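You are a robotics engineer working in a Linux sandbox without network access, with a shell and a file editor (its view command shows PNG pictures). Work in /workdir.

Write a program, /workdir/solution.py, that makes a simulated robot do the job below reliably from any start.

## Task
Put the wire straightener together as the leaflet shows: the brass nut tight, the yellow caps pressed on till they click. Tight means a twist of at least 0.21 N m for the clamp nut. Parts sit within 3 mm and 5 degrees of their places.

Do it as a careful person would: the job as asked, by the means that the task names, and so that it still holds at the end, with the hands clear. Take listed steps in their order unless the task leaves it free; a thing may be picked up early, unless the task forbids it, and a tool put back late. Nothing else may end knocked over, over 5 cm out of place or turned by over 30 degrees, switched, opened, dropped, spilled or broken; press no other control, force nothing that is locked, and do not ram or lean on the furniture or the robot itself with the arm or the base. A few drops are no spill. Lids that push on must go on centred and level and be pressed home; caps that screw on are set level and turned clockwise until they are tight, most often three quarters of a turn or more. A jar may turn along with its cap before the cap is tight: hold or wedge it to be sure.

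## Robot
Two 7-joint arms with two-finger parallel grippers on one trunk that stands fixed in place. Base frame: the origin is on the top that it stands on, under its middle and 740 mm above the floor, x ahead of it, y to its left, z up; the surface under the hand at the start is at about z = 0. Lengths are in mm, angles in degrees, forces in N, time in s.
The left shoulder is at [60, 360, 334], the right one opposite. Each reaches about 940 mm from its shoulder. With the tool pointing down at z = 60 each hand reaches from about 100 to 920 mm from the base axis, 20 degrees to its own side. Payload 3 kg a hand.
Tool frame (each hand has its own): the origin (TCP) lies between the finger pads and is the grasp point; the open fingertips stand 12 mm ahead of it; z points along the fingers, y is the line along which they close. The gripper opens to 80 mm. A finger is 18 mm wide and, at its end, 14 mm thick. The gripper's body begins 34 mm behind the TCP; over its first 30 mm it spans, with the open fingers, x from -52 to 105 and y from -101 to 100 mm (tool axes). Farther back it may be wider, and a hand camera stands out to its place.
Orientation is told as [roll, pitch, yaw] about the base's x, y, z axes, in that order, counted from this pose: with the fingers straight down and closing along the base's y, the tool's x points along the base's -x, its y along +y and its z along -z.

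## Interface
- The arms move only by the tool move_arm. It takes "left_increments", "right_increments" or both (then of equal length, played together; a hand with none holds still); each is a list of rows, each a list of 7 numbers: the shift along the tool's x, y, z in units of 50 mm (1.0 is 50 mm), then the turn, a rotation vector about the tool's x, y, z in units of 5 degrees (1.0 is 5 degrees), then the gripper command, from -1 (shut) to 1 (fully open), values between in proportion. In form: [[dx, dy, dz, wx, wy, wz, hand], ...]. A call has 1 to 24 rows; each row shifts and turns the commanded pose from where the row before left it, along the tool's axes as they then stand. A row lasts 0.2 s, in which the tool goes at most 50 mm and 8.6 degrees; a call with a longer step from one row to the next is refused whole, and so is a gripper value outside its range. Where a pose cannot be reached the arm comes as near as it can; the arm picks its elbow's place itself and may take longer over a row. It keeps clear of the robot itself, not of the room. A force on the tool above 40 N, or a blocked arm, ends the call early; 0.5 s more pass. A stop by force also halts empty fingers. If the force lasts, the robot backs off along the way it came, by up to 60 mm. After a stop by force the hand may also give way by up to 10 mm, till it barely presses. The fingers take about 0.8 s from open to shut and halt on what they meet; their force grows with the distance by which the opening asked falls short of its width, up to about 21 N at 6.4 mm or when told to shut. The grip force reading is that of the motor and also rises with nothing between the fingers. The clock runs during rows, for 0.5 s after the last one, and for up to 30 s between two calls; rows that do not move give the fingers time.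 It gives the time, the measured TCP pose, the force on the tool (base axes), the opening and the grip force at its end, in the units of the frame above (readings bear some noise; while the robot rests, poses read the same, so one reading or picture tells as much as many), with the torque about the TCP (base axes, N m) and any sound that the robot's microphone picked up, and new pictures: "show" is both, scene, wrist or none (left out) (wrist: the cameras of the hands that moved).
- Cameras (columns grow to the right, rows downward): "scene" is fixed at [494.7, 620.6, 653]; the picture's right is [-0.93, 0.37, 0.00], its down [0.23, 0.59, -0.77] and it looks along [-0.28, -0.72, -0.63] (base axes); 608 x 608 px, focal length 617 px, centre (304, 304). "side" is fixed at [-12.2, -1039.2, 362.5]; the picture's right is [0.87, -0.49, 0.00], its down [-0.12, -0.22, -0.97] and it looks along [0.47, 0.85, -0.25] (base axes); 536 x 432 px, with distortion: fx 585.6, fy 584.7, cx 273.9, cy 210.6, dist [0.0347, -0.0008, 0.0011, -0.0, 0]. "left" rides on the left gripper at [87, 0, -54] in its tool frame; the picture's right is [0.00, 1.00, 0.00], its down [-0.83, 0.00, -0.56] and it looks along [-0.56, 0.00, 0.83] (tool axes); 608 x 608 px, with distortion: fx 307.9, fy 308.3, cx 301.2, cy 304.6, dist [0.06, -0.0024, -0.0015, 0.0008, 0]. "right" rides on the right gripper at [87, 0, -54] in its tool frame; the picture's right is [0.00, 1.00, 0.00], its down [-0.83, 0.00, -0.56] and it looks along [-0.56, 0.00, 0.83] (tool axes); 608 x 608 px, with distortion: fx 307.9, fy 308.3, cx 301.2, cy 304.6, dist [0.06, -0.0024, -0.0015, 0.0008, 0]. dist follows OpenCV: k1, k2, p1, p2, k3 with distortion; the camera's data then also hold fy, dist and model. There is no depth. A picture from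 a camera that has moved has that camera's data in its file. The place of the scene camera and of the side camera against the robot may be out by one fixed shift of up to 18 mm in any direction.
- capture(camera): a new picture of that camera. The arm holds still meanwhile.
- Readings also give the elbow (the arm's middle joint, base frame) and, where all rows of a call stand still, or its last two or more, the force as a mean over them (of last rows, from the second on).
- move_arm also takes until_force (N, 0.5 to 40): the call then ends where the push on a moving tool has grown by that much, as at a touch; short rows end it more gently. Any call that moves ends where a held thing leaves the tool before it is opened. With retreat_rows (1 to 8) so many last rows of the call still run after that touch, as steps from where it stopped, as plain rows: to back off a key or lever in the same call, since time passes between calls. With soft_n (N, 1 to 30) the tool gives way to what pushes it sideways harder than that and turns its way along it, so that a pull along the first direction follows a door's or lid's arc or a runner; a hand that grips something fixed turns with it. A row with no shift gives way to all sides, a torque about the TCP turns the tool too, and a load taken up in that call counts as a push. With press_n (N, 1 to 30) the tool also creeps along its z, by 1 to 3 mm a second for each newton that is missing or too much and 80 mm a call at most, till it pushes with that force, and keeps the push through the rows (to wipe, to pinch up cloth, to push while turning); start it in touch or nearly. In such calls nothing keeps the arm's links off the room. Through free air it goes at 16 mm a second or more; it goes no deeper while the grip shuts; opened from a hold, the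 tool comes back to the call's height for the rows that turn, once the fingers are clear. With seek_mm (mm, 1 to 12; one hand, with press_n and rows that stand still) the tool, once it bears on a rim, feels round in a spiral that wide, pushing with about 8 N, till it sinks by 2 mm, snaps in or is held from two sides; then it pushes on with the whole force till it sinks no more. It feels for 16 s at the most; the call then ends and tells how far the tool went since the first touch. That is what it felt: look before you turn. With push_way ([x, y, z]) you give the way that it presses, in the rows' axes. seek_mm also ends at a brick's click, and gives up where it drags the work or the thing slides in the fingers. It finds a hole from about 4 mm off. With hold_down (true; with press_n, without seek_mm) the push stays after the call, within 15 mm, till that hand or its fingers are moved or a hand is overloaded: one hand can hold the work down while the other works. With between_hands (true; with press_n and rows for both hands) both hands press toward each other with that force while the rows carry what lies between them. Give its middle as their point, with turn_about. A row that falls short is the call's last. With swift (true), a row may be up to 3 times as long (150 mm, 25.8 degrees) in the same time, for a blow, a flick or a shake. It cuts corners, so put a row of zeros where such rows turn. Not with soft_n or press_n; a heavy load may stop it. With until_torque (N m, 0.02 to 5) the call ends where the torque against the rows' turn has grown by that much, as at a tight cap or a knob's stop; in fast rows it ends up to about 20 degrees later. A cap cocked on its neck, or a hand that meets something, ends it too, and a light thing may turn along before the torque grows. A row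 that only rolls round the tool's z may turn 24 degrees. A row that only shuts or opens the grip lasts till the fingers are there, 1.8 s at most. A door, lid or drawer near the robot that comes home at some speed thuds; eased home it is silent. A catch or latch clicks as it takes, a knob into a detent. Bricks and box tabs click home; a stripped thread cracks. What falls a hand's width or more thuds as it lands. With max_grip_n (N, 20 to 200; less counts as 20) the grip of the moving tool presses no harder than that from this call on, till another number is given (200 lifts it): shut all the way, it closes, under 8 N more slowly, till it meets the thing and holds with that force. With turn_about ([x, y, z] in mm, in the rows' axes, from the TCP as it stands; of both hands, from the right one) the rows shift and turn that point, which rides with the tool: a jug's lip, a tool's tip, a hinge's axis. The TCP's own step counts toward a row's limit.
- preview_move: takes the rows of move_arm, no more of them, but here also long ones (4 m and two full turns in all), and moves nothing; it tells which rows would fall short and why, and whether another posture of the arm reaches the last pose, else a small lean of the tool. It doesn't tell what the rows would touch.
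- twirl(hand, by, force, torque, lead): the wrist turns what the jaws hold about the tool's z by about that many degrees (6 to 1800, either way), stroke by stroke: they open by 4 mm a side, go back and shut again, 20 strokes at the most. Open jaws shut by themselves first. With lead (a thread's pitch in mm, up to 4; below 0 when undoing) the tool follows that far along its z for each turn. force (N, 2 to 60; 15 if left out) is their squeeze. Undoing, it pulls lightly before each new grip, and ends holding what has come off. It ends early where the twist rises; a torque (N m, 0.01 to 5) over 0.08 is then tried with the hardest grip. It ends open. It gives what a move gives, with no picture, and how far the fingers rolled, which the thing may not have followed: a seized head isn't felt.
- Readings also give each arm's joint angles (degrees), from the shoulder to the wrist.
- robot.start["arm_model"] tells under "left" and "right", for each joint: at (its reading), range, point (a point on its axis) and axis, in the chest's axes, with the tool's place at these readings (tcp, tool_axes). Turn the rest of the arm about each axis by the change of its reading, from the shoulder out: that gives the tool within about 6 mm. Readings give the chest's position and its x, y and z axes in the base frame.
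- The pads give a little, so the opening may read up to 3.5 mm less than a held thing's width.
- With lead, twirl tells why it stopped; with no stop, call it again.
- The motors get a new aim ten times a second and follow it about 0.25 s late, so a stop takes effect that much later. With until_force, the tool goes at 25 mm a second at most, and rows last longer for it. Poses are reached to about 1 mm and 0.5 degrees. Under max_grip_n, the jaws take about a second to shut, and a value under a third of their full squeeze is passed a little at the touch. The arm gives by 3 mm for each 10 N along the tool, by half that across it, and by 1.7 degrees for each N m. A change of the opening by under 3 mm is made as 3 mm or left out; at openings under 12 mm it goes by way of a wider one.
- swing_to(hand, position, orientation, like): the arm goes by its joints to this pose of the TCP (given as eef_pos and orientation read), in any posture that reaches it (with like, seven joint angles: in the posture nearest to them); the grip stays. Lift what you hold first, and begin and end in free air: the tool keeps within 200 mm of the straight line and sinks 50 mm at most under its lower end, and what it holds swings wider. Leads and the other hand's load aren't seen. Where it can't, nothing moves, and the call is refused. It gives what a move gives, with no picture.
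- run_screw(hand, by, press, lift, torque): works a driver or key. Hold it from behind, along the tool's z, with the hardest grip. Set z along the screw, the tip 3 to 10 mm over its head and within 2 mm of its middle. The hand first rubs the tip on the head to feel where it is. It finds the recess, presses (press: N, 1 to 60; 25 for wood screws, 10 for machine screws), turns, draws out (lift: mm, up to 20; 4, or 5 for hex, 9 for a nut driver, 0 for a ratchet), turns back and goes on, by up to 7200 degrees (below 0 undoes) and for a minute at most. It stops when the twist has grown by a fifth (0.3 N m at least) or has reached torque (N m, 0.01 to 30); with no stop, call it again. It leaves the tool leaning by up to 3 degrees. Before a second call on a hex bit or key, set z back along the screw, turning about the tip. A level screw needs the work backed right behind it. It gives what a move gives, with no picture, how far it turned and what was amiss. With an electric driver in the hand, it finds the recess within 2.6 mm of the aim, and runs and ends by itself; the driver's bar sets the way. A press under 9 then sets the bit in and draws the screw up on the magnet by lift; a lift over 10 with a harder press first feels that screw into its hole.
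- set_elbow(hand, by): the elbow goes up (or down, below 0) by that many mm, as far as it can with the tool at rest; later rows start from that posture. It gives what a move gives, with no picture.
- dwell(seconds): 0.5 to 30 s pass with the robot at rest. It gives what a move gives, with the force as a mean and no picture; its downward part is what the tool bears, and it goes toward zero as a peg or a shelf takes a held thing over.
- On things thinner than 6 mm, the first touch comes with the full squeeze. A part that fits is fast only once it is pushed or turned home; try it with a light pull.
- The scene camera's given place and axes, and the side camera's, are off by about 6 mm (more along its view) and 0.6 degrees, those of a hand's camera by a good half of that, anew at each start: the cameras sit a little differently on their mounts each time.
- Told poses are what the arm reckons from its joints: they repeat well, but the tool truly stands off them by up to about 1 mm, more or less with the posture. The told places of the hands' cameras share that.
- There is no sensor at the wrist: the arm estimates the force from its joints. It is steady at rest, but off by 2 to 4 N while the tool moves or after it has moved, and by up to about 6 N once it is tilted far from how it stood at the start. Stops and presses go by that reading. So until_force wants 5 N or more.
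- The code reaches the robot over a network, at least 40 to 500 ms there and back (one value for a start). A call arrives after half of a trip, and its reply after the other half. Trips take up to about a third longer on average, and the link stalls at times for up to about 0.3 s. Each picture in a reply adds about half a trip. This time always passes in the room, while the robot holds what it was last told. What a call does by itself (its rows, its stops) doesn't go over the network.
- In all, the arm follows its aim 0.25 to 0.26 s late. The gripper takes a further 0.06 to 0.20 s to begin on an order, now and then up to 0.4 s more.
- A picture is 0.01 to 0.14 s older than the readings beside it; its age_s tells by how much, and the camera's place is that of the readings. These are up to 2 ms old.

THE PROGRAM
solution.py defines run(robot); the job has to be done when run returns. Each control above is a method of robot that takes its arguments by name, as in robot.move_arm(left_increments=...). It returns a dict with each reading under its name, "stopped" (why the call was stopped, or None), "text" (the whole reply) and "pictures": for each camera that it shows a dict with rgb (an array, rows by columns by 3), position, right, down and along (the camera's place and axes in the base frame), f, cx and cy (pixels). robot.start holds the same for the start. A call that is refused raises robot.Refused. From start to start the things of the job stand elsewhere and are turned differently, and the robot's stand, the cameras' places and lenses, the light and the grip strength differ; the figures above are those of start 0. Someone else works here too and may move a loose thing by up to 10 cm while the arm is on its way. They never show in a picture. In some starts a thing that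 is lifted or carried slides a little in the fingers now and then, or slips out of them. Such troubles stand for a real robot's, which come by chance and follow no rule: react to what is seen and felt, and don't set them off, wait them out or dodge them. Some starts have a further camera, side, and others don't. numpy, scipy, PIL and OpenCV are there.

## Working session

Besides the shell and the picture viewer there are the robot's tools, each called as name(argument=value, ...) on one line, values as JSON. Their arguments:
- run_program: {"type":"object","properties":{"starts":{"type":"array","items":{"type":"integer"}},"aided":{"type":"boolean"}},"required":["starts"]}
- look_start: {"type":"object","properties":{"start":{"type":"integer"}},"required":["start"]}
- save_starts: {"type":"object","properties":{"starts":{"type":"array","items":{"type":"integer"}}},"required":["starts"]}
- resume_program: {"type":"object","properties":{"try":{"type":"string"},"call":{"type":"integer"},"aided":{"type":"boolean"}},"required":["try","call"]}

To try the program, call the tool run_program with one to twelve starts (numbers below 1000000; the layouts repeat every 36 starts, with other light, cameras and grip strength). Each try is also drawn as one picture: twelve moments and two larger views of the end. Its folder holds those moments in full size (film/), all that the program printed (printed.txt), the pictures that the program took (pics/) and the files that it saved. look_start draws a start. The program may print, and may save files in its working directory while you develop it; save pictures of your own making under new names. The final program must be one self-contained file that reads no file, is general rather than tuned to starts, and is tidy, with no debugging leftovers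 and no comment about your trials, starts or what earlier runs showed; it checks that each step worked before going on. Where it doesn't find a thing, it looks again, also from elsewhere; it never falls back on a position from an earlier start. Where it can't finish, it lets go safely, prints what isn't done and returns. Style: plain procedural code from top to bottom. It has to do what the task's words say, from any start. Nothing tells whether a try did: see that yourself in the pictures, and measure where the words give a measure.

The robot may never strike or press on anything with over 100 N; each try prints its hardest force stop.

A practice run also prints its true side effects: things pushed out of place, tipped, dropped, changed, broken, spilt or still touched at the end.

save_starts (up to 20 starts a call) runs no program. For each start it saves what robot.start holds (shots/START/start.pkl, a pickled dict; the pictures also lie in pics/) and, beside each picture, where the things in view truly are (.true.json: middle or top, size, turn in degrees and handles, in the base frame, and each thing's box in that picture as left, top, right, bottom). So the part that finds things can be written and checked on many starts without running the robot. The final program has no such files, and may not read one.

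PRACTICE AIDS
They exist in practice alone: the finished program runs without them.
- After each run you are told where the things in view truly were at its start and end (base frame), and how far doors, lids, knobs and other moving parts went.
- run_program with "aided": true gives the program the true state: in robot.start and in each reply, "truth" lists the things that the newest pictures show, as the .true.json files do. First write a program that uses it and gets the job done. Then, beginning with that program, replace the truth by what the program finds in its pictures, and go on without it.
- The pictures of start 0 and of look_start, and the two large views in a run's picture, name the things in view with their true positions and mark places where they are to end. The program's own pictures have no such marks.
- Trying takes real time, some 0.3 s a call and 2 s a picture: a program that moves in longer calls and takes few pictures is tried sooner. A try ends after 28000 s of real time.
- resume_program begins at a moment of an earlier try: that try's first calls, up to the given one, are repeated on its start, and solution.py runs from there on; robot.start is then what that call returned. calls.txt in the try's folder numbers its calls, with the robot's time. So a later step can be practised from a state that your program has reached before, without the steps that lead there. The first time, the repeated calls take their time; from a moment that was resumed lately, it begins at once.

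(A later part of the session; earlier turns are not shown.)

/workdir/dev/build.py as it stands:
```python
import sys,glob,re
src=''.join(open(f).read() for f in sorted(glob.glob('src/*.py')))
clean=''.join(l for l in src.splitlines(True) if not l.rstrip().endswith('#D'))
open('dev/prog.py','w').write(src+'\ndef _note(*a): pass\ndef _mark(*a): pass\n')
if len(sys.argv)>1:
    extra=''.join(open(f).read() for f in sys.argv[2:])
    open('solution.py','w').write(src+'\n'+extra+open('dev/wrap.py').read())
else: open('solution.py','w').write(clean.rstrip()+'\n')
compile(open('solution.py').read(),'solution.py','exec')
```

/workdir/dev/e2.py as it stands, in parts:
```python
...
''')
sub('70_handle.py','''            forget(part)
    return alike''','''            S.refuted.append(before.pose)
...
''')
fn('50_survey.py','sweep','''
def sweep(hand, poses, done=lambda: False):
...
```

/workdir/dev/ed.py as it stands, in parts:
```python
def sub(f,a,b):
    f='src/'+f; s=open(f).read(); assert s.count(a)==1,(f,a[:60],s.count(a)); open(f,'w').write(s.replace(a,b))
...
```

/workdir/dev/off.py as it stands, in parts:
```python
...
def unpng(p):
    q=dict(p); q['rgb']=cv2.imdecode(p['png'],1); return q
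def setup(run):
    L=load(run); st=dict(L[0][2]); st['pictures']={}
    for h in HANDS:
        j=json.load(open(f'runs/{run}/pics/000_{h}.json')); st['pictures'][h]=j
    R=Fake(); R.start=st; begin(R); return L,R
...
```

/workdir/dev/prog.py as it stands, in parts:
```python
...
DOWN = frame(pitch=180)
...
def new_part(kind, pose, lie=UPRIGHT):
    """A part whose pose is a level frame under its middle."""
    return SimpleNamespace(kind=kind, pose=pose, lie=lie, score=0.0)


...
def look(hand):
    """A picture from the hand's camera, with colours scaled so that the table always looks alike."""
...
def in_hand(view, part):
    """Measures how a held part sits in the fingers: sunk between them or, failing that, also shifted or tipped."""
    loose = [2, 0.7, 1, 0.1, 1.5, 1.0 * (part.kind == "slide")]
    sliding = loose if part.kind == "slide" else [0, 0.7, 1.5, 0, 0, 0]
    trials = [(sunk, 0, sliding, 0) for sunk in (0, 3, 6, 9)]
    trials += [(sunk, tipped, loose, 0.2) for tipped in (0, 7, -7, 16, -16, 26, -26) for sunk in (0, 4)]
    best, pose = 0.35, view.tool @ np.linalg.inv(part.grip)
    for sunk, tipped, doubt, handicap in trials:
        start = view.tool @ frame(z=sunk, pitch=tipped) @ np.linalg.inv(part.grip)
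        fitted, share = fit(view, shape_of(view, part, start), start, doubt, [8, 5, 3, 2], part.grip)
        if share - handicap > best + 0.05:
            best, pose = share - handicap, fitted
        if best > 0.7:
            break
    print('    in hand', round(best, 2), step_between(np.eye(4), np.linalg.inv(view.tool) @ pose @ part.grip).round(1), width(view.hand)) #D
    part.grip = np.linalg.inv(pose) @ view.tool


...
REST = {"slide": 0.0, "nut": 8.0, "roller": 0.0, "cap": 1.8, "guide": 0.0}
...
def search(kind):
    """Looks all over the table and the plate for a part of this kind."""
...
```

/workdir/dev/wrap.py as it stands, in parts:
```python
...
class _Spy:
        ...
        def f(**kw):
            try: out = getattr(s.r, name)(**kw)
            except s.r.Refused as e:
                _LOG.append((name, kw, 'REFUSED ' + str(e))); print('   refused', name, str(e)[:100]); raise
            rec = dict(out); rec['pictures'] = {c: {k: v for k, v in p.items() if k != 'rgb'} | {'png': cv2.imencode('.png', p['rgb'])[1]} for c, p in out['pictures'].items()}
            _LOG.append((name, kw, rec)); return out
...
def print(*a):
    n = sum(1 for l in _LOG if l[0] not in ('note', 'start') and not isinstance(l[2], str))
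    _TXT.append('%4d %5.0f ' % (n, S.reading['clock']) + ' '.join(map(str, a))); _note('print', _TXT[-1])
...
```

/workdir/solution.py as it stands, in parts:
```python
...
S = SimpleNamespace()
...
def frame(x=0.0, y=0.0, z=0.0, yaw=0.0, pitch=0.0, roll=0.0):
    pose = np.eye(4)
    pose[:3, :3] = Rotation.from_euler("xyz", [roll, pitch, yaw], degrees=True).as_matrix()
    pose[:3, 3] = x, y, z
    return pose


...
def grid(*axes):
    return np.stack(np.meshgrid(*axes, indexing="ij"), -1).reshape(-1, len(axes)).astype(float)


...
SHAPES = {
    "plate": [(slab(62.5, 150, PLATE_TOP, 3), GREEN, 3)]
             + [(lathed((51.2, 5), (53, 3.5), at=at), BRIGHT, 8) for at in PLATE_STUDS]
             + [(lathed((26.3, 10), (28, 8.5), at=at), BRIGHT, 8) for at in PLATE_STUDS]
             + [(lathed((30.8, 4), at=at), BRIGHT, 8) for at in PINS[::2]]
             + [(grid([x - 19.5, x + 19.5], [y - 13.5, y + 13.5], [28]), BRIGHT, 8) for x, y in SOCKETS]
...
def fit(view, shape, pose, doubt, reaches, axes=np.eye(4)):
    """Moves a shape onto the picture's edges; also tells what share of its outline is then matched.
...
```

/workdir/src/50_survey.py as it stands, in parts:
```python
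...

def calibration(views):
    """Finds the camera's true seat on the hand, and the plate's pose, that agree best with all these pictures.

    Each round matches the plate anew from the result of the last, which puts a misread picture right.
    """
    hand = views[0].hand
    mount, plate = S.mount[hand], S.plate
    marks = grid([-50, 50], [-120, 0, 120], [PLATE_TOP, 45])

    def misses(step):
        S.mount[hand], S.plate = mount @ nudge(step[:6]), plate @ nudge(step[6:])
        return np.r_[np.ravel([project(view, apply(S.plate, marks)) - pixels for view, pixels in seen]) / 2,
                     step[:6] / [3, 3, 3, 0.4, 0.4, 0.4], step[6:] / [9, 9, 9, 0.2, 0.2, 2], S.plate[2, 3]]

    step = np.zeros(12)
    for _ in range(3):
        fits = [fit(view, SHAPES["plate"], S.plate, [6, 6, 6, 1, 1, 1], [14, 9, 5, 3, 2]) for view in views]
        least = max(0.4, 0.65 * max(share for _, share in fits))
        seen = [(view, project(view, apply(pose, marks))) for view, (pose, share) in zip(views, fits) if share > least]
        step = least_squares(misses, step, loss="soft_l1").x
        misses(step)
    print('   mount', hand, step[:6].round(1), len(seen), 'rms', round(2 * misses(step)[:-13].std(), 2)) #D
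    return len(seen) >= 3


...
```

```bash
cd /workdir && export OMP_NUM_THREADS=1 && grep -h "mount" runs/0{34,35,46,57}_start*/dbg.txt | sed 's/.*\[\(.*\)\].*/\1/' | python3 -c "
import sys,numpy as np
a=np.array([l.split() for l in sys.stdin],float); print(len(a),a.std(0).round(2),np.abs(a).max(0))"
python3 - <<'EOF'
import sys; sys.path.insert(0,'dev')
from ed import *
sub('50_survey.py','''def calibration(views):''','''def match_plate(view):
    """The plate's pose in a picture from a camera that may sit well off its told place, and the share matched."""
    fits = []
    for x, y in grid([0, -14, 14], [0, -14, 14]):
        fits.append(fit(view, SHAPES["plate"], frame(x, y) @ S.plate, [6, 6, 6, 1, 1, 1], [14, 9, 5, 3, 2]))
        if fits[-1][1] > 0.55:
            break
    return max(fits, key=lambda f: f[1])


def calibration(views):''')
sub('50_survey.py','''fits = [fit(view, SHAPES["plate"], S.plate, [6, 6, 6, 1, 1, 1], [14, 9, 5, 3, 2]) for view in views]''','''fits = [match_plate(view) for view in views]''')
EOF
python3 dev/build.py; cp dev/solution_064.py solution.py
(timeout 560 python3 dev/t67.py 0 > /tmp/w/r1.txt 2>&1 & timeout 560 python3 dev/t67.py 1 > /tmp/w/r2.txt 2>&1; wait); cat /tmp/w/r1.txt /tmp/w/r2.txt | tr '|' '\n' | grep -E " d[0-9]|NOPLATE" | awk '{n++; d=substr($3,2)+0; if (d>2 || /FAIL|NOPLATE/) {bad++; print}} END {print n, bad}'
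```

```text
96 [2.2  1.74 3.63 0.16 0.18 0.11] [4.7 4.2 8.9 0.5 0.4 0.2]
245 
```

```bash
cd /workdir
python3 dev/build.py dbg; cat dev/verdict.py dev/stops.py
```

```text
"""short account of each start of a run, from dbg.txt"""
import sys,glob,re
for d in sorted(glob.glob('runs/%s_start*'%sys.argv[1]),key=lambda d:int(d.split('start')[1])):
    try: L=open(d+'/dbg.txt').read().splitlines()
    except OSError: print(d,'no dbg'); continue
    c=lambda w:sum(w in l for l in L)
    lost=[l.split('LOST')[1].split()[0] for l in L if 'LOST' in l]
    print(d[5:],L[-1].strip()[:90],'| plans',c('  plan '),'relays',c('  put '),'lost',lost,'short',c('fell short'),'notas',c('not as thought'),'noroom',c('no room'),'noplan',c('no plan'),'barred',c('way barred'),'seek',c('  seek'),'pushed',c('pushed'))
import sys,pickle,glob
for d in sorted(glob.glob('runs/%s_start*'%sys.argv[1])):
    try: L=pickle.load(open(d+'/log.pkl','rb'))
    except Exception as e: print(d,'no log'); continue
    n=0; prev=None
    for name,kw,r in L:
        if name in('note','start') or isinstance(r,str): continue
        n+=1
        t=r.get('text','')
        if 'passed its limit' in t or 'blocked' in t or 'thud' in t or 'crack' in t:
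            hand=kw.get('hand') or [k for k in kw if 'incre' in k][0].split('_')[0]
            rows=kw.get(hand+'_increments')
            print(d[5:],n,name,{k:v for k,v in kw.items() if 'incre' not in k and k not in('like','orientation')},rows and (len(rows),[round(x,2) for x in rows[0]]),r[hand+'_eef_pos'],[l[:90] for l in t.splitlines() if 'limit' in l or 'heard' in l or 'blocked' in l])
```

run_program(starts=[116,117,118,119,120,121,122,123,124,125,126,127])

```text
start 116: the program ran to its end; ended at 904 s after 482 calls; force stops 1, the hardest at 40 N; side effects: none; picture: runs/066_start116/film.png
truly, at the start (base frame, mm): roller slide middle [313.0, -319.0, 19.0], turned -132.0 degrees; grooved roller middle [466.0, -72.0, 8.0], turned 64.0 degrees; grooved roller middle [266.0, 444.0, 8.0], turned 166.0 degrees; grooved roller middle [360.0, 290.0, 8.0], turned 103.0 degrees; grooved roller middle [199.0, -24.0, 8.0], turned 156.0 degrees; grooved roller middle [250.0, 144.0, 8.0], turned 4.0 degrees; wire guide middle [392.0, 172.0, 17.0], turned 54.0 degrees; wire guide middle [254.0, 212.0, 17.0], turned -15.0 degrees; clamp nut middle [435.0, -383.0, 18.0], turned 106.0 degrees; stud cap middle [122.0, -6.0, 8.0], turned -178.0 degrees; stud cap middle [493.0, -480.0, 8.0], turned -169.0 degrees; stud cap middle [337.0, -433.0, 8.0], turned -176.0 degrees; stud cap middle [407.0, -270.0, 8.0], turned 162.0 degrees; stud cap middle [233.0, -114.0, 8.0], turned -51.0 degrees; leaflet middle [644.0, -10.0, 133.0], turned -89.0 degrees
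truly, at the end (base frame, mm): roller slide middle [344.0, -50.0, 35.0], turned -90.0 degrees; grooved roller middle [291.0, -114.0, 36.0], turned -5.0 degrees; grooved roller middle [327.0, -18.0, 36.0], turned 106.0 degrees; grooved roller middle [291.0, 14.0, 36.0], turned 163.0 degrees; grooved roller middle [291.0, -50.0, 36.0], turned 171.0 degrees; grooved roller middle [327.0, -82.0, 36.0], turned -71.0 degrees; wire guide middle [309.0, -168.0, 33.0], turned 90.0 degrees; wire guide middle [309.0, 68.0, 33.0], turned -90.0 degrees; clamp nut middle [360.0, -50.0, 46.0], turned 166.0 degrees; stud cap middle [327.0, -82.0, 52.0], turned -164.0 degrees; stud cap middle [291.0, 14.0, 52.0], turned -94.0 degrees; stud cap middle [327.0, -18.0, 52.0], turned -71.0 degrees; stud cap middle [291.0, -114.0, 52.0], turned 162.0 degrees; stud cap middle [291.0, -50.0, 52.0], turned 68.0 degrees
 482   904 The wire straightener is assembled. real 1116 s, cpu 35 s

start 117: the program ran to its end; ended at 825 s after 532 calls; force stops 0; side effects: none; picture: runs/066_start117/film.png
truly, at the start (base frame, mm): roller slide middle [292.0, -359.0, 19.0], turned -109.0 degrees; grooved roller middle [186.0, 61.0, 8.0], turned -82.0 degrees; grooved roller middle [293.0, 220.0, 8.0], turned -156.0 degrees; grooved roller middle [377.0, 373.0, 8.0], turned -174.0 degrees; grooved roller middle [210.0, 368.0, 8.0], turned -167.0 degrees; grooved roller middle [416.0, 53.0, 8.0], turned 83.0 degrees; wire guide middle [479.0, 262.0, 17.0], turned -2.0 degrees; wire guide middle [132.0, 195.0, 17.0], turned -56.0 degrees; clamp nut middle [335.0, -112.0, 18.0], turned 104.0 degrees; stud cap middle [227.0, -127.0, 8.0], turned 111.0 degrees; stud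 cap middle [462.0, -391.0, 8.0], turned 54.0 degrees; stud cap middle [482.0, 84.0, 8.0], turned -21.0 degrees; stud cap middle [403.0, -64.0, 8.0], turned 142.0 degrees; stud cap middle [285.0, -178.0, 8.0], turned 149.0 degrees; leaflet middle [622.0, 104.0, 133.0], turned -87.0 degrees
truly, at the end (base frame, mm): roller slide middle [344.0, 50.0, 35.0], turned -90.0 degrees; grooved roller middle [291.0, 114.0, 36.0], turned -6.0 degrees; grooved roller middle [291.0, 50.0, 36.0], turned 129.0 degrees; grooved roller middle [327.0, 18.0, 36.0], turned 126.0 degrees; grooved roller middle [327.0, 82.0, 36.0], turned -61.0 degrees; grooved roller middle [291.0, -14.0, 36.0], turned -22.0 degrees; wire guide middle [309.0, -68.0, 33.0], turned -90.0 degrees; wire guide middle [309.0, 168.0, 33.0], turned 90.0 degrees; clamp nut middle [360.0, 50.0, 46.0], turned 108.0 degrees; stud cap middle [327.0, 82.0, 52.0], turned 157.0 degrees; stud cap middle [291.0, -14.0, 52.0], turned -171.0 degrees; stud cap middle [291.0, 50.0, 52.0], turned 24.0 degrees; stud cap middle [291.0, 114.0, 52.0], turned -156.0 degrees; stud cap middle [327.0, 18.0, 52.0], turned 120.0 degrees
 532   825 The wire straightener is assembled. real 1103 s, cpu 45 s

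start 118: the program ran to its end; ended at 805 s after 479 calls; force stops 0; side effects: none; picture: runs/066_start118/film.png
truly, at the start (base frame, mm): roller slide middle [606.0, -350.0, 19.0], turned 78.0 degrees; grooved roller middle [419.0, 288.0, 8.0], turned -28.0 degrees; grooved roller middle [247.0, 238.0, 8.0], turned 59.0 degrees; grooved roller middle [232.0, 307.0, 8.0], turned -87.0 degrees; grooved roller middle [200.0, -69.0, 8.0], turned -100.0 degrees; grooved roller middle [246.0, 140.0, 8.0], turned -153.0 degrees; wire guide middle [452.0, 20.0, 17.0], turned -166.0 degrees; wire guide middle [334.0, 291.0, 17.0], turned -112.0 degrees; clamp nut middle [360.0, -395.0, 18.0], turned 95.0 degrees; stud cap middle [350.0, -225.0, 8.0], turned 64.0 degrees; stud cap middle [422.0, -147.0, 8.0], turned 102.0 degrees; stud cap middle [585.0, -443.0, 8.0], turned -49.0 degrees; stud cap middle [226.0, -497.0, 8.0], turned 139.0 degrees; stud cap middle [445.0, -249.0, 8.0], turned 91.0 degrees; leaflet middle [614.0, -18.0, 133.0], turned -95.0 degrees
truly, at the end (base frame, mm): roller slide middle [344.0, -50.0, 35.0], turned -90.0 degrees; grooved roller middle [291.0, -50.0, 36.0], turned -28.0 degrees; grooved roller middle [327.0, -82.0, 36.0], turned -30.0 degrees; grooved roller middle [327.0, -18.0, 36.0], turned 137.0 degrees; grooved roller middle [291.0, -114.0, 36.0], turned -175.0 degrees; grooved roller middle [291.0, 14.0, 36.0], turned -107.0 degrees; wire guide middle [309.0, -168.0, 33.0], turned 90.0 degrees; wire guide middle [309.0, 68.0, 33.0], turned -89.0 degrees; clamp nut middle [360.0, -50.0, 46.0], turned 159.0 degrees; stud cap middle [291.0, -50.0, 52.0], turned 94.0 degrees; stud cap middle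 [291.0, -114.0, 52.0], turned 72.0 degrees; stud cap middle [327.0, -82.0, 52.0], turned 12.0 degrees; stud cap middle [327.0, -18.0, 52.0], turned -55.0 degrees; stud cap middle [291.0, 14.0, 52.0], turned 60.0 degrees
 479   805 The wire straightener is assembled. real 1052 s, cpu 33 s

start 119: the program ran to its end; ended at 1175 s after 610 calls; force stops 0; side effects: none; picture: runs/066_start119/film.png
truly, at the start (base frame, mm): roller slide middle [137.0, -173.0, 19.0], turned 114.0 degrees; grooved roller middle [457.0, 606.0, 8.0], turned -49.0 degrees; grooved roller middle [194.0, 143.0, 8.0], turned 83.0 degrees; grooved roller middle [256.0, 519.0, 8.0], turned -74.0 degrees; grooved roller middle [464.0, 442.0, 8.0], turned -9.0 degrees; grooved roller middle [180.0, 304.0, 8.0], turned 153.0 degrees; wire guide middle [143.0, 227.0, 17.0], turned 41.0 degrees; wire guide middle [347.0, 373.0, 17.0], turned 113.0 degrees; clamp nut middle [434.0, 193.0, 18.0], turned -158.0 degrees; stud cap middle [384.0, -170.0, 8.0], turned 93.0 degrees; stud cap middle [435.0, -218.0, 8.0], turned 55.0 degrees; stud cap middle [557.0, -159.0, 8.0], turned -26.0 degrees; stud cap middle [186.0, 86.0, 8.0], turned -14.0 degrees; stud cap middle [398.0, -27.0, 8.0], turned -56.0 degrees; leaflet middle [625.0, 92.0, 133.0], turned -92.0 degrees; leaflet middle [921.0, 150.0, 133.0], turned 90.0 degrees
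truly, at the end (base frame, mm): roller slide middle [344.0, 149.0, 35.0], turned -90.0 degrees; grooved roller middle [291.0, 150.0, 36.0], turned -94.0 degrees; grooved roller middle [291.0, 86.0, 36.0], turned 112.0 degrees; grooved roller middle [327.0, 118.0, 36.0], turned -118.0 degrees; grooved roller middle [291.0, 214.0, 36.0], turned -74.0 degrees; grooved roller middle [327.0, 181.0, 36.0], turned -136.0 degrees; wire guide middle [309.0, 268.0, 33.0], turned 90.0 degrees; wire guide middle [309.0, 32.0, 33.0], turned 90.0 degrees; clamp nut middle [360.0, 150.0, 46.0], turned -156.0 degrees; stud cap middle [291.0, 214.0, 52.0], turned 138.0 degrees; stud cap middle [291.0, 86.0, 52.0], turned 99.0 degrees; stud cap middle [327.0, 181.0, 52.0], turned -71.0 degrees; stud cap middle [327.0, 117.0, 52.0], turned -14.0 degrees; stud cap middle [291.0, 150.0, 52.0], turned -85.0 degrees
 610  1175 The wire straightener is assembled. real 1364 s, cpu 48 s

start 120: the program ran to its end; ended at 1054 s after 594 calls; force stops 0; side effects: none; picture: runs/066_start120/film.png
truly, at the start (base frame, mm): roller slide middle [181.0, -208.0, 19.0], turned -9.0 degrees; grooved roller middle [345.0, 325.0, 8.0], turned 126.0 degrees; grooved roller middle [253.0, 299.0, 8.0], turned -96.0 degrees; grooved roller middle [82.0, 225.0, 8.0], turned 27.0 degrees; grooved roller middle [166.0, 257.0, 8.0], turned 102.0 degrees; grooved roller middle [262.0, 450.0, 8.0], turned -65.0 degrees; wire guide middle [165.0, 28.0, 17.0], turned -53.0 degrees; wire guide middle [360.0, 405.0, 17.0], turned 128.0 degrees; clamp nut middle [450.0, -108.0, 18.0], turned 118.0 degrees; stud cap middle [354.0, -62.0, 8.0], turned -27.0 degrees; stud cap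 middle [375.0, -281.0, 8.0], turned -38.0 degrees; stud cap middle [101.0, -45.0, 8.0], turned 113.0 degrees; stud cap middle [184.0, -32.0, 8.0], turned -108.0 degrees; stud cap middle [429.0, 117.0, 8.0], turned 40.0 degrees; leaflet middle [579.0, 197.0, 133.0], turned -94.0 degrees; leaflet middle [871.0, 100.0, 133.0], turned 90.0 degrees
truly, at the end (base frame, mm): roller slide middle [294.0, 100.0, 35.0], turned -90.0 degrees; grooved roller middle [241.0, 36.0, 36.0], turned 126.0 degrees; grooved roller middle [241.0, 100.0, 36.0], turned 159.0 degrees; grooved roller middle [277.0, 133.0, 36.0], turned -93.0 degrees; grooved roller middle [277.0, 69.0, 36.0], turned 162.0 degrees; grooved roller middle [241.0, 164.0, 36.0], turned 175.0 degrees; wire guide middle [259.0, -18.0, 33.0], turned 90.0 degrees; wire guide middle [259.0, 218.0, 33.0], turned -90.0 degrees; clamp nut middle [310.0, 100.0, 46.0], turned 149.0 degrees; stud cap middle [241.0, 100.0, 52.0], turned 63.0 degrees; stud cap middle [277.0, 68.0, 52.0], turned -68.0 degrees; stud cap middle [277.0, 132.0, 52.0], turned 83.0 degrees; stud cap middle [241.0, 164.0, 52.0], turned -47.0 degrees; stud cap middle [241.0, 36.0, 52.0], turned 86.0 degrees
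 591  1054 The wire straightener is assembled. real 1267 s, cpu 47 s

start 121: the program ran to its end; ended at 1041 s after 667 calls; force stops 0; side effects: none; picture: runs/066_start121/film.png
truly, at the start (base frame, mm): roller slide middle [409.0, -364.0, 19.0], turned 129.0 degrees; grooved roller middle [282.0, 297.0, 8.0], turned 123.0 degrees; grooved roller middle [195.0, 377.0, 8.0], turned 62.0 degrees; grooved roller middle [125.0, 251.0, 8.0], turned -25.0 degrees; grooved roller middle [350.0, 433.0, 8.0], turned -71.0 degrees; grooved roller middle [125.0, 114.0, 8.0], turned 115.0 degrees; wire guide middle [367.0, 171.0, 17.0], turned 3.0 degrees; wire guide middle [233.0, 461.0, 17.0], turned 147.0 degrees; clamp nut middle [323.0, -107.0, 18.0], turned -178.0 degrees; stud cap middle [426.0, -27.0, 8.0], turned 111.0 degrees; stud cap middle [184.0, 71.0, 8.0], turned -174.0 degrees; stud cap middle [309.0, -252.0, 8.0], turned -53.0 degrees; stud cap middle [364.0, -5.0, 8.0], turned -94.0 degrees; stud cap middle [414.0, 85.0, 8.0], turned 16.0 degrees; leaflet middle [589.0, 182.0, 133.0], turned -91.0 degrees
truly, at the end (base frame, mm): roller slide middle [294.0, 100.0, 35.0], turned -90.0 degrees; grooved roller middle [241.0, 36.0, 36.0], turned 107.0 degrees; grooved roller middle [277.0, 68.0, 36.0], turned -101.0 degrees; grooved roller middle [277.0, 132.0, 36.0], turned 63.0 degrees; grooved roller middle [241.0, 164.0, 36.0], turned -146.0 degrees; grooved roller middle [241.0, 100.0, 36.0], turned 24.0 degrees; wire guide middle [259.0, -18.0, 33.0], turned 90.0 degrees; wire guide middle [259.0, 218.0, 33.0], turned 91.0 degrees; clamp nut middle [310.0, 100.0, 46.0], turned -161.0 degrees; stud cap middle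 [241.0, 36.0, 52.0], turned 128.0 degrees; stud cap middle [277.0, 68.0, 52.0], turned 66.0 degrees; stud cap middle [277.0, 132.0, 52.0], turned -24.0 degrees; stud cap middle [241.0, 164.0, 52.0], turned -21.0 degrees; stud cap middle [241.0, 100.0, 52.0], turned 45.0 degrees
 666  1041 The wire straightener is assembled. real 1333 s, cpu 54 s

start 122: the program ran to its end; ended at 786 s after 492 calls; force stops 0; side effects: none; picture: runs/066_start122/film.png
truly, at the start (base frame, mm): roller slide middle [399.0, -255.0, 19.0], turned -93.0 degrees; grooved roller middle [450.0, 67.0, 8.0], turned -179.0 degrees; grooved roller middle [232.0, 279.0, 8.0], turned 22.0 degrees; grooved roller middle [303.0, 404.0, 8.0], turned 96.0 degrees; grooved roller middle [439.0, 208.0, 8.0], turned -179.0 degrees; grooved roller middle [591.0, 283.0, 8.0], turned 70.0 degrees; wire guide middle [217.0, 145.0, 17.0], turned -40.0 degrees; wire guide middle [296.0, 292.0, 17.0], turned -72.0 degrees; clamp nut middle [434.0, -127.0, 18.0], turned -44.0 degrees; stud cap middle [175.0, -191.0, 8.0], turned -65.0 degrees; stud cap middle [207.0, 61.0, 8.0], turned 169.0 degrees; stud cap middle [489.0, -385.0, 8.0], turned -92.0 degrees; stud cap middle [235.0, -97.0, 8.0], turned -110.0 degrees; stud cap middle [383.0, -379.0, 8.0], turned 69.0 degrees; leaflet middle [640.0, 3.0, 133.0], turned -88.0 degrees
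truly, at the end (base frame, mm): roller slide middle [344.0, 50.0, 35.0], turned -90.0 degrees; grooved roller middle [291.0, -14.0, 36.0], turned 91.0 degrees; grooved roller middle [327.0, 19.0, 36.0], turned -114.0 degrees; grooved roller middle [327.0, 82.0, 36.0], turned 80.0 degrees; grooved roller middle [291.0, 50.0, 36.0], turned -180.0 degrees; grooved roller middle [291.0, 114.0, 36.0], turned 70.0 degrees; wire guide middle [309.0, -68.0, 33.0], turned -90.0 degrees; wire guide middle [309.0, 168.0, 33.0], turned -90.0 degrees; clamp nut middle [360.0, 50.0, 46.0], turned -83.0 degrees; stud cap middle [327.0, 18.0, 52.0], turned -65.0 degrees; stud cap middle [291.0, 114.0, 52.0], turned -149.0 degrees; stud cap middle [291.0, 50.0, 52.0], turned -31.0 degrees; stud cap middle [291.0, -14.0, 52.0], turned -169.0 degrees; stud cap middle [327.0, 82.0, 52.0], turned 159.0 degrees
 492   786 The wire straightener is assembled. real 1064 s, cpu 37 s

start 123: the program ran to its end; ended at 897 s after 500 calls; force stops 0; side effects: none; picture: runs/066_start123/film.png
truly, at the start (base frame, mm): roller slide middle [390.0, -264.0, 19.0], turned 100.0 degrees; grooved roller middle [407.0, 47.0, 8.0], turned -153.0 degrees; grooved roller middle [183.0, 16.0, 8.0], turned -166.0 degrees; grooved roller middle [445.0, 135.0, 8.0], turned 14.0 degrees; grooved roller middle [212.0, 203.0, 8.0], turned -104.0 degrees; grooved roller middle [431.0, 356.0, 8.0], turned 35.0 degrees; wire guide middle [356.0, 244.0, 17.0], turned 158.0 degrees; wire guide middle [173.0, 271.0, 17.0], turned 6.0 degrees; clamp nut middle [116.0, -162.0, 18.0], turned 83.0 degrees; stud cap middle [113.0, 34.0, 8.0], turned 52.0 degrees; stud cap middle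 [425.0, -159.0, 8.0], turned -20.0 degrees; stud cap middle [472.0, 45.0, 8.0], turned 102.0 degrees; stud cap middle [366.0, -171.0, 8.0], turned -140.0 degrees; stud cap middle [216.0, -257.0, 8.0], turned -53.0 degrees; leaflet middle [614.0, 52.0, 133.0], turned -92.0 degrees; leaflet middle [921.0, 50.0, 133.0], turned 90.0 degrees
truly, at the end (base frame, mm): roller slide middle [344.0, 50.0, 35.0], turned -90.0 degrees; grooved roller middle [291.0, 50.0, 36.0], turned -167.0 degrees; grooved roller middle [327.0, 18.0, 36.0], turned 149.0 degrees; grooved roller middle [291.0, -14.0, 36.0], turned -92.0 degrees; grooved roller middle [291.0, 114.0, 36.0], turned -104.0 degrees; grooved roller middle [327.0, 82.0, 36.0], turned 34.0 degrees; wire guide middle [309.0, -68.0, 33.0], turned 90.0 degrees; wire guide middle [309.0, 168.0, 33.0], turned 90.0 degrees; clamp nut middle [360.0, 50.0, 46.0], turned 85.0 degrees; stud cap middle [327.0, 82.0, 52.0], turned 19.0 degrees; stud cap middle [291.0, 50.0, 52.0], turned -20.0 degrees; stud cap middle [291.0, 114.0, 52.0], turned 146.0 degrees; stud cap middle [291.0, -14.0, 52.0], turned -140.0 degrees; stud cap middle [327.0, 18.0, 52.0], turned -24.0 degrees
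 500   896 The wire straightener is assembled. real 1119 s, cpu 37 s

start 124: the program ran to its end; ended at 1009 s after 642 calls; force stops 0; side effects: none; picture: runs/066_start124/film.png
truly, at the start (base frame, mm): roller slide middle [293.0, -520.0, 19.0], turned 82.0 degrees; grooved roller middle [474.0, -29.0, 8.0], turned 10.0 degrees; grooved roller middle [212.0, 47.0, 8.0], turned 78.0 degrees; grooved roller middle [388.0, 412.0, 8.0], turned 1.0 degrees; grooved roller middle [268.0, 333.0, 8.0], turned -114.0 degrees; grooved roller middle [206.0, 129.0, 8.0], turned 166.0 degrees; wire guide middle [533.0, 324.0, 17.0], turned 50.0 degrees; wire guide middle [379.0, 108.0, 17.0], turned -93.0 degrees; clamp nut middle [468.0, -495.0, 18.0], turned -114.0 degrees; stud cap middle [448.0, 39.0, 8.0], turned 121.0 degrees; stud cap middle [216.0, -139.0, 8.0], turned 24.0 degrees; stud cap middle [424.0, -205.0, 8.0], turned 99.0 degrees; stud cap middle [417.0, -325.0, 8.0], turned 86.0 degrees; stud cap middle [195.0, -336.0, 8.0], turned -19.0 degrees; leaflet middle [618.0, -33.0, 133.0], turned -90.0 degrees
truly, at the end (base frame, mm): roller slide middle [344.0, -50.0, 35.0], turned -90.0 degrees; grooved roller middle [291.0, -114.0, 36.0], turned -93.0 degrees; grooved roller middle [291.0, 14.0, 36.0], turned -177.0 degrees; grooved roller middle [327.0, -82.0, 36.0], turned -14.0 degrees; grooved roller middle [327.0, -18.0, 36.0], turned -159.0 degrees; grooved roller middle [291.0, -50.0, 36.0], turned 107.0 degrees; wire guide middle [309.0, -168.0, 33.0], turned -90.0 degrees; wire guide middle [309.0, 67.0, 33.0], turned -90.0 degrees; clamp nut middle [360.0, -50.0, 46.0], turned -38.0 degrees; stud cap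 middle [291.0, 14.0, 52.0], turned 77.0 degrees; stud cap middle [327.0, -82.0, 52.0], turned -50.0 degrees; stud cap middle [291.0, -50.0, 52.0], turned 100.0 degrees; stud cap middle [291.0, -114.0, 52.0], turned 87.0 degrees; stud cap middle [327.0, -18.0, 52.0], turned 86.0 degrees
 642  1009 The wire straightener is assembled. real 1232 s, cpu 51 s

start 125: the program ran to its end; ended at 839 s after 505 calls; force stops 0; side effects: none; picture: runs/066_start125/film.png
truly, at the start (base frame, mm): roller slide middle [434.0, -66.0, 19.0], turned -83.0 degrees; grooved roller middle [442.0, 93.0, 8.0], turned -128.0 degrees; grooved roller middle [247.0, 254.0, 8.0], turned 99.0 degrees; grooved roller middle [382.0, 259.0, 8.0], turned 82.0 degrees; grooved roller middle [526.0, 411.0, 8.0], turned -80.0 degrees; wire guide middle [381.0, 372.0, 17.0], turned -36.0 degrees; wire guide middle [469.0, 310.0, 17.0], turned -35.0 degrees; clamp nut middle [114.0, -248.0, 18.0], turned -13.0 degrees; stud cap middle [285.0, -428.0, 8.0], turned -37.0 degrees; stud cap middle [212.0, -179.0, 8.0], turned 156.0 degrees; stud cap middle [326.0, -183.0, 8.0], turned -100.0 degrees; stud cap middle [450.0, -161.0, 8.0], turned 115.0 degrees; leaflet middle [642.0, 2.0, 133.0], turned -89.0 degrees
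truly, at the end (base frame, mm): roller slide middle [344.0, 50.0, 35.0], turned -90.0 degrees; grooved roller middle [327.0, 18.0, 36.0], turned 114.0 degrees; grooved roller middle [291.0, -14.0, 36.0], turned 142.0 degrees; grooved roller middle [327.0, 82.0, 36.0], turned 9.0 degrees; grooved roller middle [291.0, 114.0, 36.0], turned 143.0 degrees; grooved roller middle [291.0, 50.0, 36.0], turned -96.0 degrees; wire guide middle [309.0, 168.0, 33.0], turned -90.0 degrees; wire guide middle [309.0, -68.0, 33.0], turned -90.0 degrees; clamp nut middle [360.0, 50.0, 46.0], turned -176.0 degrees; stud cap middle [327.0, 82.0, 52.0], turned 68.0 degrees; stud cap middle [327.0, 18.0, 52.0], turned -98.0 degrees; stud cap middle [291.0, 50.0, 52.0], turned 171.0 degrees; stud cap middle [291.0, 114.0, 52.0], turned -84.0 degrees; stud cap middle [291.0, -14.0, 52.0], turned 142.0 degrees
 505   839 The wire straightener is assembled. real 1101 s, cpu 38 s

start 126: the program ran to its end; ended at 949 s after 472 calls; force stops 1, the hardest at 40 N; side effects: none; picture: runs/066_start126/film.png
truly, at the start (base frame, mm): roller slide middle [327.0, -509.0, 19.0], turned 19.0 degrees; grooved roller middle [559.0, 170.0, 8.0], turned -105.0 degrees; grooved roller middle [129.0, 216.0, 8.0], turned -177.0 degrees; grooved roller middle [192.0, 143.0, 8.0], turned -125.0 degrees; grooved roller middle [236.0, 248.0, 8.0], turned 42.0 degrees; grooved roller middle [423.0, -174.0, 8.0], turned -130.0 degrees; wire guide middle [417.0, 152.0, 17.0], turned 67.0 degrees; wire guide middle [519.0, 258.0, 17.0], turned -179.0 degrees; clamp nut middle [323.0, -292.0, 18.0], turned 40.0 degrees; stud cap middle [214.0, -266.0, 8.0], turned -50.0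 degrees; stud cap middle [455.0, -14.0, 8.0], turned 61.0 degrees; stud cap middle [235.0, -374.0, 8.0], turned -85.0 degrees; stud cap middle [450.0, -254.0, 8.0], turned 145.0 degrees; stud cap middle [242.0, -199.0, 8.0], turned 119.0 degrees; leaflet middle [617.0, -130.0, 133.0], turned -92.0 degrees; leaflet middle [921.0, -100.0, 133.0], turned 90.0 degrees
truly, at the end (base frame, mm): roller slide middle [344.0, -100.0, 35.0], turned -90.0 degrees; grooved roller middle [291.0, -164.0, 36.0], turned 165.0 degrees; grooved roller middle [327.0, -67.0, 36.0], turned -87.0 degrees; grooved roller middle [291.0, -36.0, 36.0], turned -80.0 degrees; grooved roller middle [327.0, -131.0, 36.0], turned -47.0 degrees; grooved roller middle [291.0, -100.0, 36.0], turned -130.0 degrees; wire guide middle [309.0, 18.0, 33.0], turned 90.0 degrees; wire guide middle [309.0, -218.0, 33.0], turned 91.0 degrees; clamp nut middle [360.0, -100.0, 46.0], turned 30.0 degrees; stud cap middle [327.0, -132.0, 52.0], turned -19.0 degrees; stud cap middle [291.0, -164.0, 52.0], turned 32.0 degrees; stud cap middle [327.0, -68.0, 52.0], turned 20.0 degrees; stud cap middle [291.0, -100.0, 52.0], turned 114.0 degrees; stud cap middle [291.0, -36.0, 52.0], turned 61.0 degrees
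 471   949 The wire straightener is assembled. real 1165 s, cpu 39 s

start 127: the program ran to its end; ended at 899 s after 526 calls; force stops 3, the hardest at 40 N; side effects: none; picture: runs/066_start127/film.png
truly, at the start (base frame, mm): roller slide middle [347.0, -139.0, 19.0], turned -1.0 degrees; grooved roller middle [332.0, 388.0, 8.0], turned 9.0 degrees; grooved roller middle [234.0, 476.0, 8.0], turned -150.0 degrees; grooved roller middle [334.0, 452.0, 8.0], turned -99.0 degrees; grooved roller middle [479.0, 18.0, 8.0], turned 132.0 degrees; grooved roller middle [231.0, 21.0, 8.0], turned 63.0 degrees; wire guide middle [116.0, 107.0, 17.0], turned 177.0 degrees; wire guide middle [400.0, 232.0, 17.0], turned -127.0 degrees; clamp nut middle [505.0, -397.0, 18.0], turned -161.0 degrees; stud cap middle [440.0, -199.0, 8.0], turned -55.0 degrees; stud cap middle [151.0, -170.0, 8.0], turned -142.0 degrees; stud cap middle [433.0, -256.0, 8.0], turned -107.0 degrees; stud cap middle [297.0, -355.0, 8.0], turned -90.0 degrees; stud cap middle [238.0, -217.0, 8.0], turned -32.0 degrees; leaflet middle [627.0, -1.0, 133.0], turned -91.0 degrees
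truly, at the end (base frame, mm): roller slide middle [344.0, 50.0, 35.0], turned -90.0 degrees; grooved roller middle [291.0, 114.0, 36.0], turned 54.0 degrees; grooved roller middle [328.0, 82.0, 36.0], turned 135.0 degrees; grooved roller middle [328.0, 17.0, 36.0], turned 37.0 degrees; grooved roller middle [291.0, -14.0, 36.0], turned 176.0 degrees; grooved roller middle [291.0, 50.0, 36.0], turned 78.0 degrees; wire guide middle [309.0, 168.0, 33.0], turned 90.0 degrees; wire guide middle [309.0, -68.0, 33.0], turned 89.0 degrees; clamp nut middle [360.0, 50.0, 46.0], turned -100.0 degrees; stud cap middle [291.0, 114.0, 52.0], turned -25.0 degrees; stud cap middle [327.0, 82.0, 52.0], turned -110.0 degrees; stud cap middle [291.0, -14.0, 52.0], turned -107.0 degrees; stud cap middle [291.0, 50.0, 52.0], turned -75.0 degrees; stud cap middle [327.0, 18.0, 52.0], turned -30.0 degrees
 523   899 The wire straightener is assembled. real 1121 s, cpu 35 s
```

```bash
cd /workdir; python3 dev/verdict.py 066 | cut -c1-210; python3 dev/stops.py 066 | cut -c1-220; head -c 300 solution.py; grep -c "#D" solution.py
```

```text
066_start116 482   904 The wire straightener is assembled. | plans 15 relays 0 lost [] short 0 notas 1 noroom 0 noplan 0 barred 0 seek 0 pushed 0
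066_start117 532   825 The wire straightener is assembled. | plans 17 relays 2 lost [] short 0 notas 1 noroom 0 noplan 0 barred 0 seek 0 pushed 0
066_start118 479   805 The wire straightener is assembled. | plans 14 relays 0 lost [] short 0 notas 0 noroom 0 noplan 0 barred 0 seek 1 pushed 0
066_start119 610  1175 The wire straightener is assembled. | plans 19 relays 3 lost ['roller', 'roller'] short 0 notas 0 noroom 0 noplan 0 barred 0 seek 1 pushed 0
066_start120 591  1054 The wire straightener is assembled. | plans 18 relays 3 lost [] short 1 notas 0 noroom 0 noplan 0 barred 0 seek 1 pushed 0
066_start121 666  1041 The wire straightener is assembled. | plans 19 relays 4 lost [] short 0 notas 1 noroom 0 noplan 0 barred 0 seek 7 pushed 0
066_start122 492   786 The wire straightener is assembled. | plans 15 relays 0 lost [] short 0 notas 1 noroom 0 noplan 0 barred 0 seek 3 pushed 0
066_start123 500   896 The wire straightener is assembled. | plans 16 relays 1 lost [] short 0 notas 1 noroom 0 noplan 0 barred 0 seek 2 pushed 0
066_start124 642  1009 The wire straightener is assembled. | plans 16 relays 1 lost ['slide'] short 0 notas 0 noroom 0 noplan 0 barred 0 seek 2 pushed 0
066_start125 505   839 The wire straightener is assembled. | plans 16 relays 1 lost [] short 0 notas 1 noroom 0 noplan 0 barred 0 seek 1 pushed 0
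066_start126 471   949 The wire straightener is assembled. | plans 15 relays 1 lost [] short 0 notas 0 noroom 0 noplan 0 barred 0 seek 2 pushed 0
066_start127 523   899 The wire straightener is assembled. | plans 17 relays 0 lost ['roller'] short 1 notas 1 noroom 0 noplan 0 barred 0 seek 0 pushed 1
066_start116 315 move_arm {'press_n': 30} (8, [0.0, 0.0, 0.0, 0.0, 0.0, 0.0, -1.0]) [291.2, -114.6, 59.9] ['heard: snap', 'stopped in row 3 (left hand): the force on the tool passed its limit at 40 N (the readings']
066_start120 558 move_arm {'until_force': 12} (4, [-0.01, -0.0, 0.25, -0.01, 0.01, -0.07, 0.0]) [359.4, 404.0, 72.8] ["stopped in row 4 (left hand): the arm was blocked (arm near the robot's body); the command"]
066_start126 396 move_arm {'press_n': 30} (8, [0.0, 0.0, 0.0, 0.0, 0.0, 0.0, -1.0]) [327.3, -132.4, 59.9] ['heard: snap', 'stopped in row 3 (left hand): the force on the tool passed its limit at 40 N (the readings']
066_start127 385 move_arm {'press_n': 30} (8, [0.0, 0.0, 0.0, 0.0, 0.0, 0.0, -1.0]) [291.1, 49.7, 59.6] ['heard: snap', 'stopped in row 3 (left hand): the force on the tool passed its limit at 40 N (the readings']
066_start127 438 move_arm {'press_n': 30} (8, [0.0, 0.0, 0.0, 0.0, 0.0, 0.0, -1.0]) [327.1, 15.8, 55.3] ['heard: snap', 'stopped in row 5 (left hand): the force on the tool passed its limit at 40 N (the readings']
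066_start127 459 move_arm {'press_n': 30} (8, [0.0, 0.0, 0.0, 0.0, 0.0, 0.0, -1.0]) [327.6, 81.1, 55.5] ['stopped in row 6 (left hand): the force on the tool passed its limit at 40 N (the readings']
"""Assembles the wire straightener in the leaflet's order.

Slide, clamp nut, three rollers on the plate, two on the slide, five caps, two wire guides.
Lengths are in mm and angles in degrees; a pose is a 4 x 4 matrix in the base frame.
"""
from types import SimpleNamespace

import cv2
import numpy 35
```

```bash
cd /workdir && echo 121; grep -B3 -A1 "  seek" runs/066_start121/dbg.txt | grep -E "in hand|rest|seek|plan" | cut -c1-120 | head -30; echo 127; sed -n '/plan cap/,$p' runs/066_start127/dbg.txt | grep -vE "relocate|grip " | cut -c1-130 | tail -36 | head -28; echo 124; grep -B3 -A14 "LOST slide" runs/066_start124/dbg.txt | cut -c1-140
```

```text
121
 364   624     in hand 0.68 [ 1.5  0.1 -1.2 -0.  -0.9 -0. ] 20.9
 369   630     rest [ 0.1  0.1 -3.9] [1.5, 0.4, 1.5]
 370   636     seek [ 0.4 -0.5 -1.5] [0.0, 1.3, 2.1]
 536   852     in hand 0.76 [-0.  -0.3  0.6  0.   0.  -0. ] 15.4
 541   859     rest [-0.5  0.1 -2.3] [0.4, 1.7, 8.2]
 542   865     seek [-0.2 -1.2 -2.5] [1.4, 2.0, 1.4]
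 544   866     in hand 0.78 [-0.   0.1 -0.3  0.   0.   0. ] 15.4
 549   873     rest [-0.4 -0.2 -2.4] [1.3, 3.3, 8.5]
 550   878     seek [-0.7  1.1 -2.4] [0.6, -1.0, 1.4]
 552   880     in hand 0.72 [-0.  -0.2  0.3 -0.  -0.   0. ] 15.4
 557   886     rest [-0.7 -0.2 -2. ] [0.4, 2.5, 13.6]
 558   891     seek [-0.4  0.8 -2.4] [0.8, -1.2, 2.7]
 567   903     in hand 1.0 [-0.  -0.   2.6 -0.  -0.   0. ] 15.4
 599   945     in hand 0.77 [-0.  -0.1  1.1 -0.   0.   0. ] 15.4
 604   952     rest [-0.1  0.1 -3.1] [-2.8, -4.0, 7.5]
 605   957     seek [ 0.7 -0.8 -2.5] [-1.7, 0.3, 0.4]
 607   958     in hand 0.8 [-0.  -0.1 -0.1  0.   0.   0. ] 15.4
 612   965     rest [ 0.2  0.4 -2.6] [-2.8, -2.7, 7.4]
 613   970     seek [ 0.7 -0.6 -2.4] [-0.6, 0.7, 0.0]
 615   972     in hand 0.76 [ 0.   0.1 -0.2 -0.  -0.  -0. ] 15.4
 620   979     rest [ 0.2  0.2 -2.7] [-1.7, -3.8, 8.5]
 621   985     seek [-0.1 -0.9 -3. ] [1.0, 1.4, 0.2]
 626   992     in hand 0.96 [-0.   0.2  2.3 -0.  -0.  -0. ] 15.4
127
 365   669   plan cap (0, 0) left 23 [ 296. -352.    0.] lean 0 w 22 46 z 17 
 379   690     in hand 0.96 [-0.  -0.1  0.7 -0.   0.   0. ] 21.2
 384   697     rest [-0.5 -0.2 -0.8] [0.1, 2.0, 7.3]
 385   698       ! stopped in row 3 (left hand): the force on the tool passed its limit at 40 N (the readings are from after the  
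 385   698     pressed [1.4, 1.4, -3.9]
 388   701     seen cap 0.97 [-0.3  0.   0.1]
 388   701   plan cap (0, 0) right 29 [ 440. -199.    0.] lean 0 w 22 46 z 16 
 406   728     in hand 0.92 [ 0.   0.1  0.4 -0.  -0.  -0. ] 21.2
 411   735     rest [ 0.   0.5 -1.1] [-2.7, 2.3, 2.8]
 412   738       !  ['heard: snap']
 412   738     pressed [-7.4, -7.2, 29.4]
 416   742     seen cap 1.0 [-0.2 -0.2  0.1]
 416   742   plan cap (0, 0) left 31 [ 238. -215.    0.] lean 0 w 22 46 z 16 
 432   769     in hand 0.62 [-0.  -0.2  2.   0.  -0.   0. ] 21.2
 437   777     rest [-1.1 -0.   0.1] [-0.4, 2.9, 9.2]
 438   778       ! stopped in row 5 (left hand): the force on the tool passed its limit at 40 N (the readings are from after the  
 438   778     pressed [2.8, 3.2, 0.5]
 441   781     seen cap 0.99 [0.3 0.2 0.4]
 441   781   plan cap (0, 0) left 30 [ 151. -170.    0.] lean 0 w 22 46 z 17 
 453   798     in hand 0.52 [-0.  -0.1  0.7 -0.  -0.  -0. ] 21.2
 458   805     rest [-0.2 -0.1 -1. ] [-0.7, 3.6, 8.4]
 459   807       ! stopped in row 6 (left hand): the force on the tool passed its limit at 40 N (the readings are from after the  
 459   807     pressed [1.8, 2.3, -0.4]
 462   810     seen cap 0.9 [-0.1  0.1  1.6]
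 467   819       !  ['heard: snap']
 467   819     pushed cap 30 0.4 [-6.1, 5.7, 28.3]
 471   823     seen cap 1.0 [-0.3 -0.   0.7]
 471   823   plan guide (0, 0) left 33 [399. 233.   0.] lean 0 w 28 52 z 30 
124
 131   177     grip 74.0 41.0
 132   179       ! stopped in row 4 (right hand): the held thing left the tool; the commanded pose is now the measured one []
 133   181 A slide slipped out of the fingers.
 133   181   LOST slide [ 308. -523.  106.] 0.0
 172   230     looked round 6 {'guide': 1}
 182   242     looked round 2 {'guide': 1}
 182   242     found slide (0, 0) [ 291. -521.    0.] 170 0.85
 182   242     backing guide 0.29 9
 182   242   plan slide (0, 0) right 88 [ 291. -521.    0.] lean 0 w 74 80 z 28 
 192   256     relocate slide (0, 0) 0.87 [ 0.1  0.2 -0.   0.1]
 194   259     relocate slide (0, 0) 0.77 [ 0.1  0.5 -0.1 -0. ]
 196   263     grip 74.0 41.5
 203   273     in hand 0.7 [ 0.6 -0.  -0.2 -0.  -0.1  0.3] 74.0
 208   280     rest [ 0.2 -0.5  0. ] [-0.7, -1.8, 2.1]
 212   284     seen slide 0.61 [0.3 0.4 0.2]
 212   284   plan nut (0, 0) right 12 [ 469. -495.    0.] lean 0 w 31 55 z 31 
 219   293     relocate nut (0, 0) 0.97 [-0.6  0.2  0.2  0. ]
 221   296     relocate nut (0, 0) 0.88 [-0.4 -0.   0.2  0. ]
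```

```bash
cd /workdir && export OMP_NUM_THREADS=1 && python3 - <<'EOF'
import sys; sys.path.insert(0,'dev')
from ed import *
sub('70_handle.py','''    for sunk, tipped, doubt, handicap in trials:
        start =''','''    for sunk, tipped, doubt, handicap in trials:
        if handicap and best > 0.7:
            break
        start =''')
sub('70_handle.py','''            best, pose = share - handicap, fitted
        if best > 0.7:
            break
''','''            best, pose = share - handicap, fitted
''')
EOF
python3 dev/build.py; cp dev/solution_064.py solution.py
cat > dev/t68.py <<'EOF'
from off import *
import prog,os,re,sys
TXT=[]; prog.print=lambda *a:TXT.append(a)
Z={'guide':30,'cap':16.5,'roller':14,'nut':31}
rows=[]
for d in sorted(glob.glob('runs/066_start*')+glob.glob('runs/035_start66'))[int(sys.argv[1])::2]:
    run=d[5:]; L,R=setup(run); plan=None; last=None; first=False; pend=None
    for name,kw,r in L[1:]:
        if name=='note':
            if kw[0]=='state': st=pickle.loads(kw[3]); S.mount,S.plate,S.tint=st['mount'],st['plate'],dict(st['tint'])
            if kw[0]=='print':
                t=kw[1]
                if ' plan ' in t: plan=re.search(r'plan (\w+) \(0, 0\).*lean 0 w (\d+) \d+ z \d+ $',t); first=True
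                if 'in hand' in t and plan and first and plan[1] in Z:
                    first=False; h,pic,reading=last; keep=S.reading; S.reading=reading
                    R.capture=lambda camera,pic=pic:{'pictures':{camera:unpng(pic)}}
                    v=look(h); p=new_part(plan[1],np.eye(4)); p.grip=frame(z=Z[plan[1]],yaw=90*(plan[2]=='16'))@DOWN
                    in_hand(v,p); a=TXT[-1]; S.reading=keep
                    m=re.search(r'in hand ([\d.]+) \[(.*)\]',t); pend=(run,t.split()[0],plan[1],float(m[1]),float(m[2].split()[2]),a[1],a[2][2])
                if ' rest ' in t and pend:
                    rest=-float(re.search(r'\[(.*?)\]',t)[1].split()[2])-REST[pend[2]]
                    if abs(pend[6]-pend[4])>0.5: print(*pend,'| rest was %.1f, would be %.1f'%(rest,rest-(pend[6]-pend[4])))
                    rows.append((pend[3],pend[5])); pend=None
            continue
        if name=='capture': last=(kw['camera'],r['pictures'][kw['camera']],S.reading)
        elif isinstance(r,dict) and 'left_eef_pos' in r: S.reading=r
print(len(rows),np.mean(rows,0))
EOF
(timeout 560 python3 dev/t68.py 0 > /tmp/w/r1.txt 2>&1 & timeout 560 python3 dev/t68.py 1 > /tmp/w/r2.txt 2>&1; wait); cat /tmp/w/r1.txt /tmp/w/r2.txt | cut -c1-140
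```

```text
035_start66 422 guide 0.73 -0.6 0.97 2.8 | rest was 2.9, would be -0.5
066_start121 536 guide 0.76 0.6 0.96 3.3 | rest was 2.3, would be -0.4
066_start121 599 guide 0.77 1.1 0.97 3.8 | rest was 3.1, would be 0.4
94 [0.85 0.85]
78 [0.85 0.85]
```

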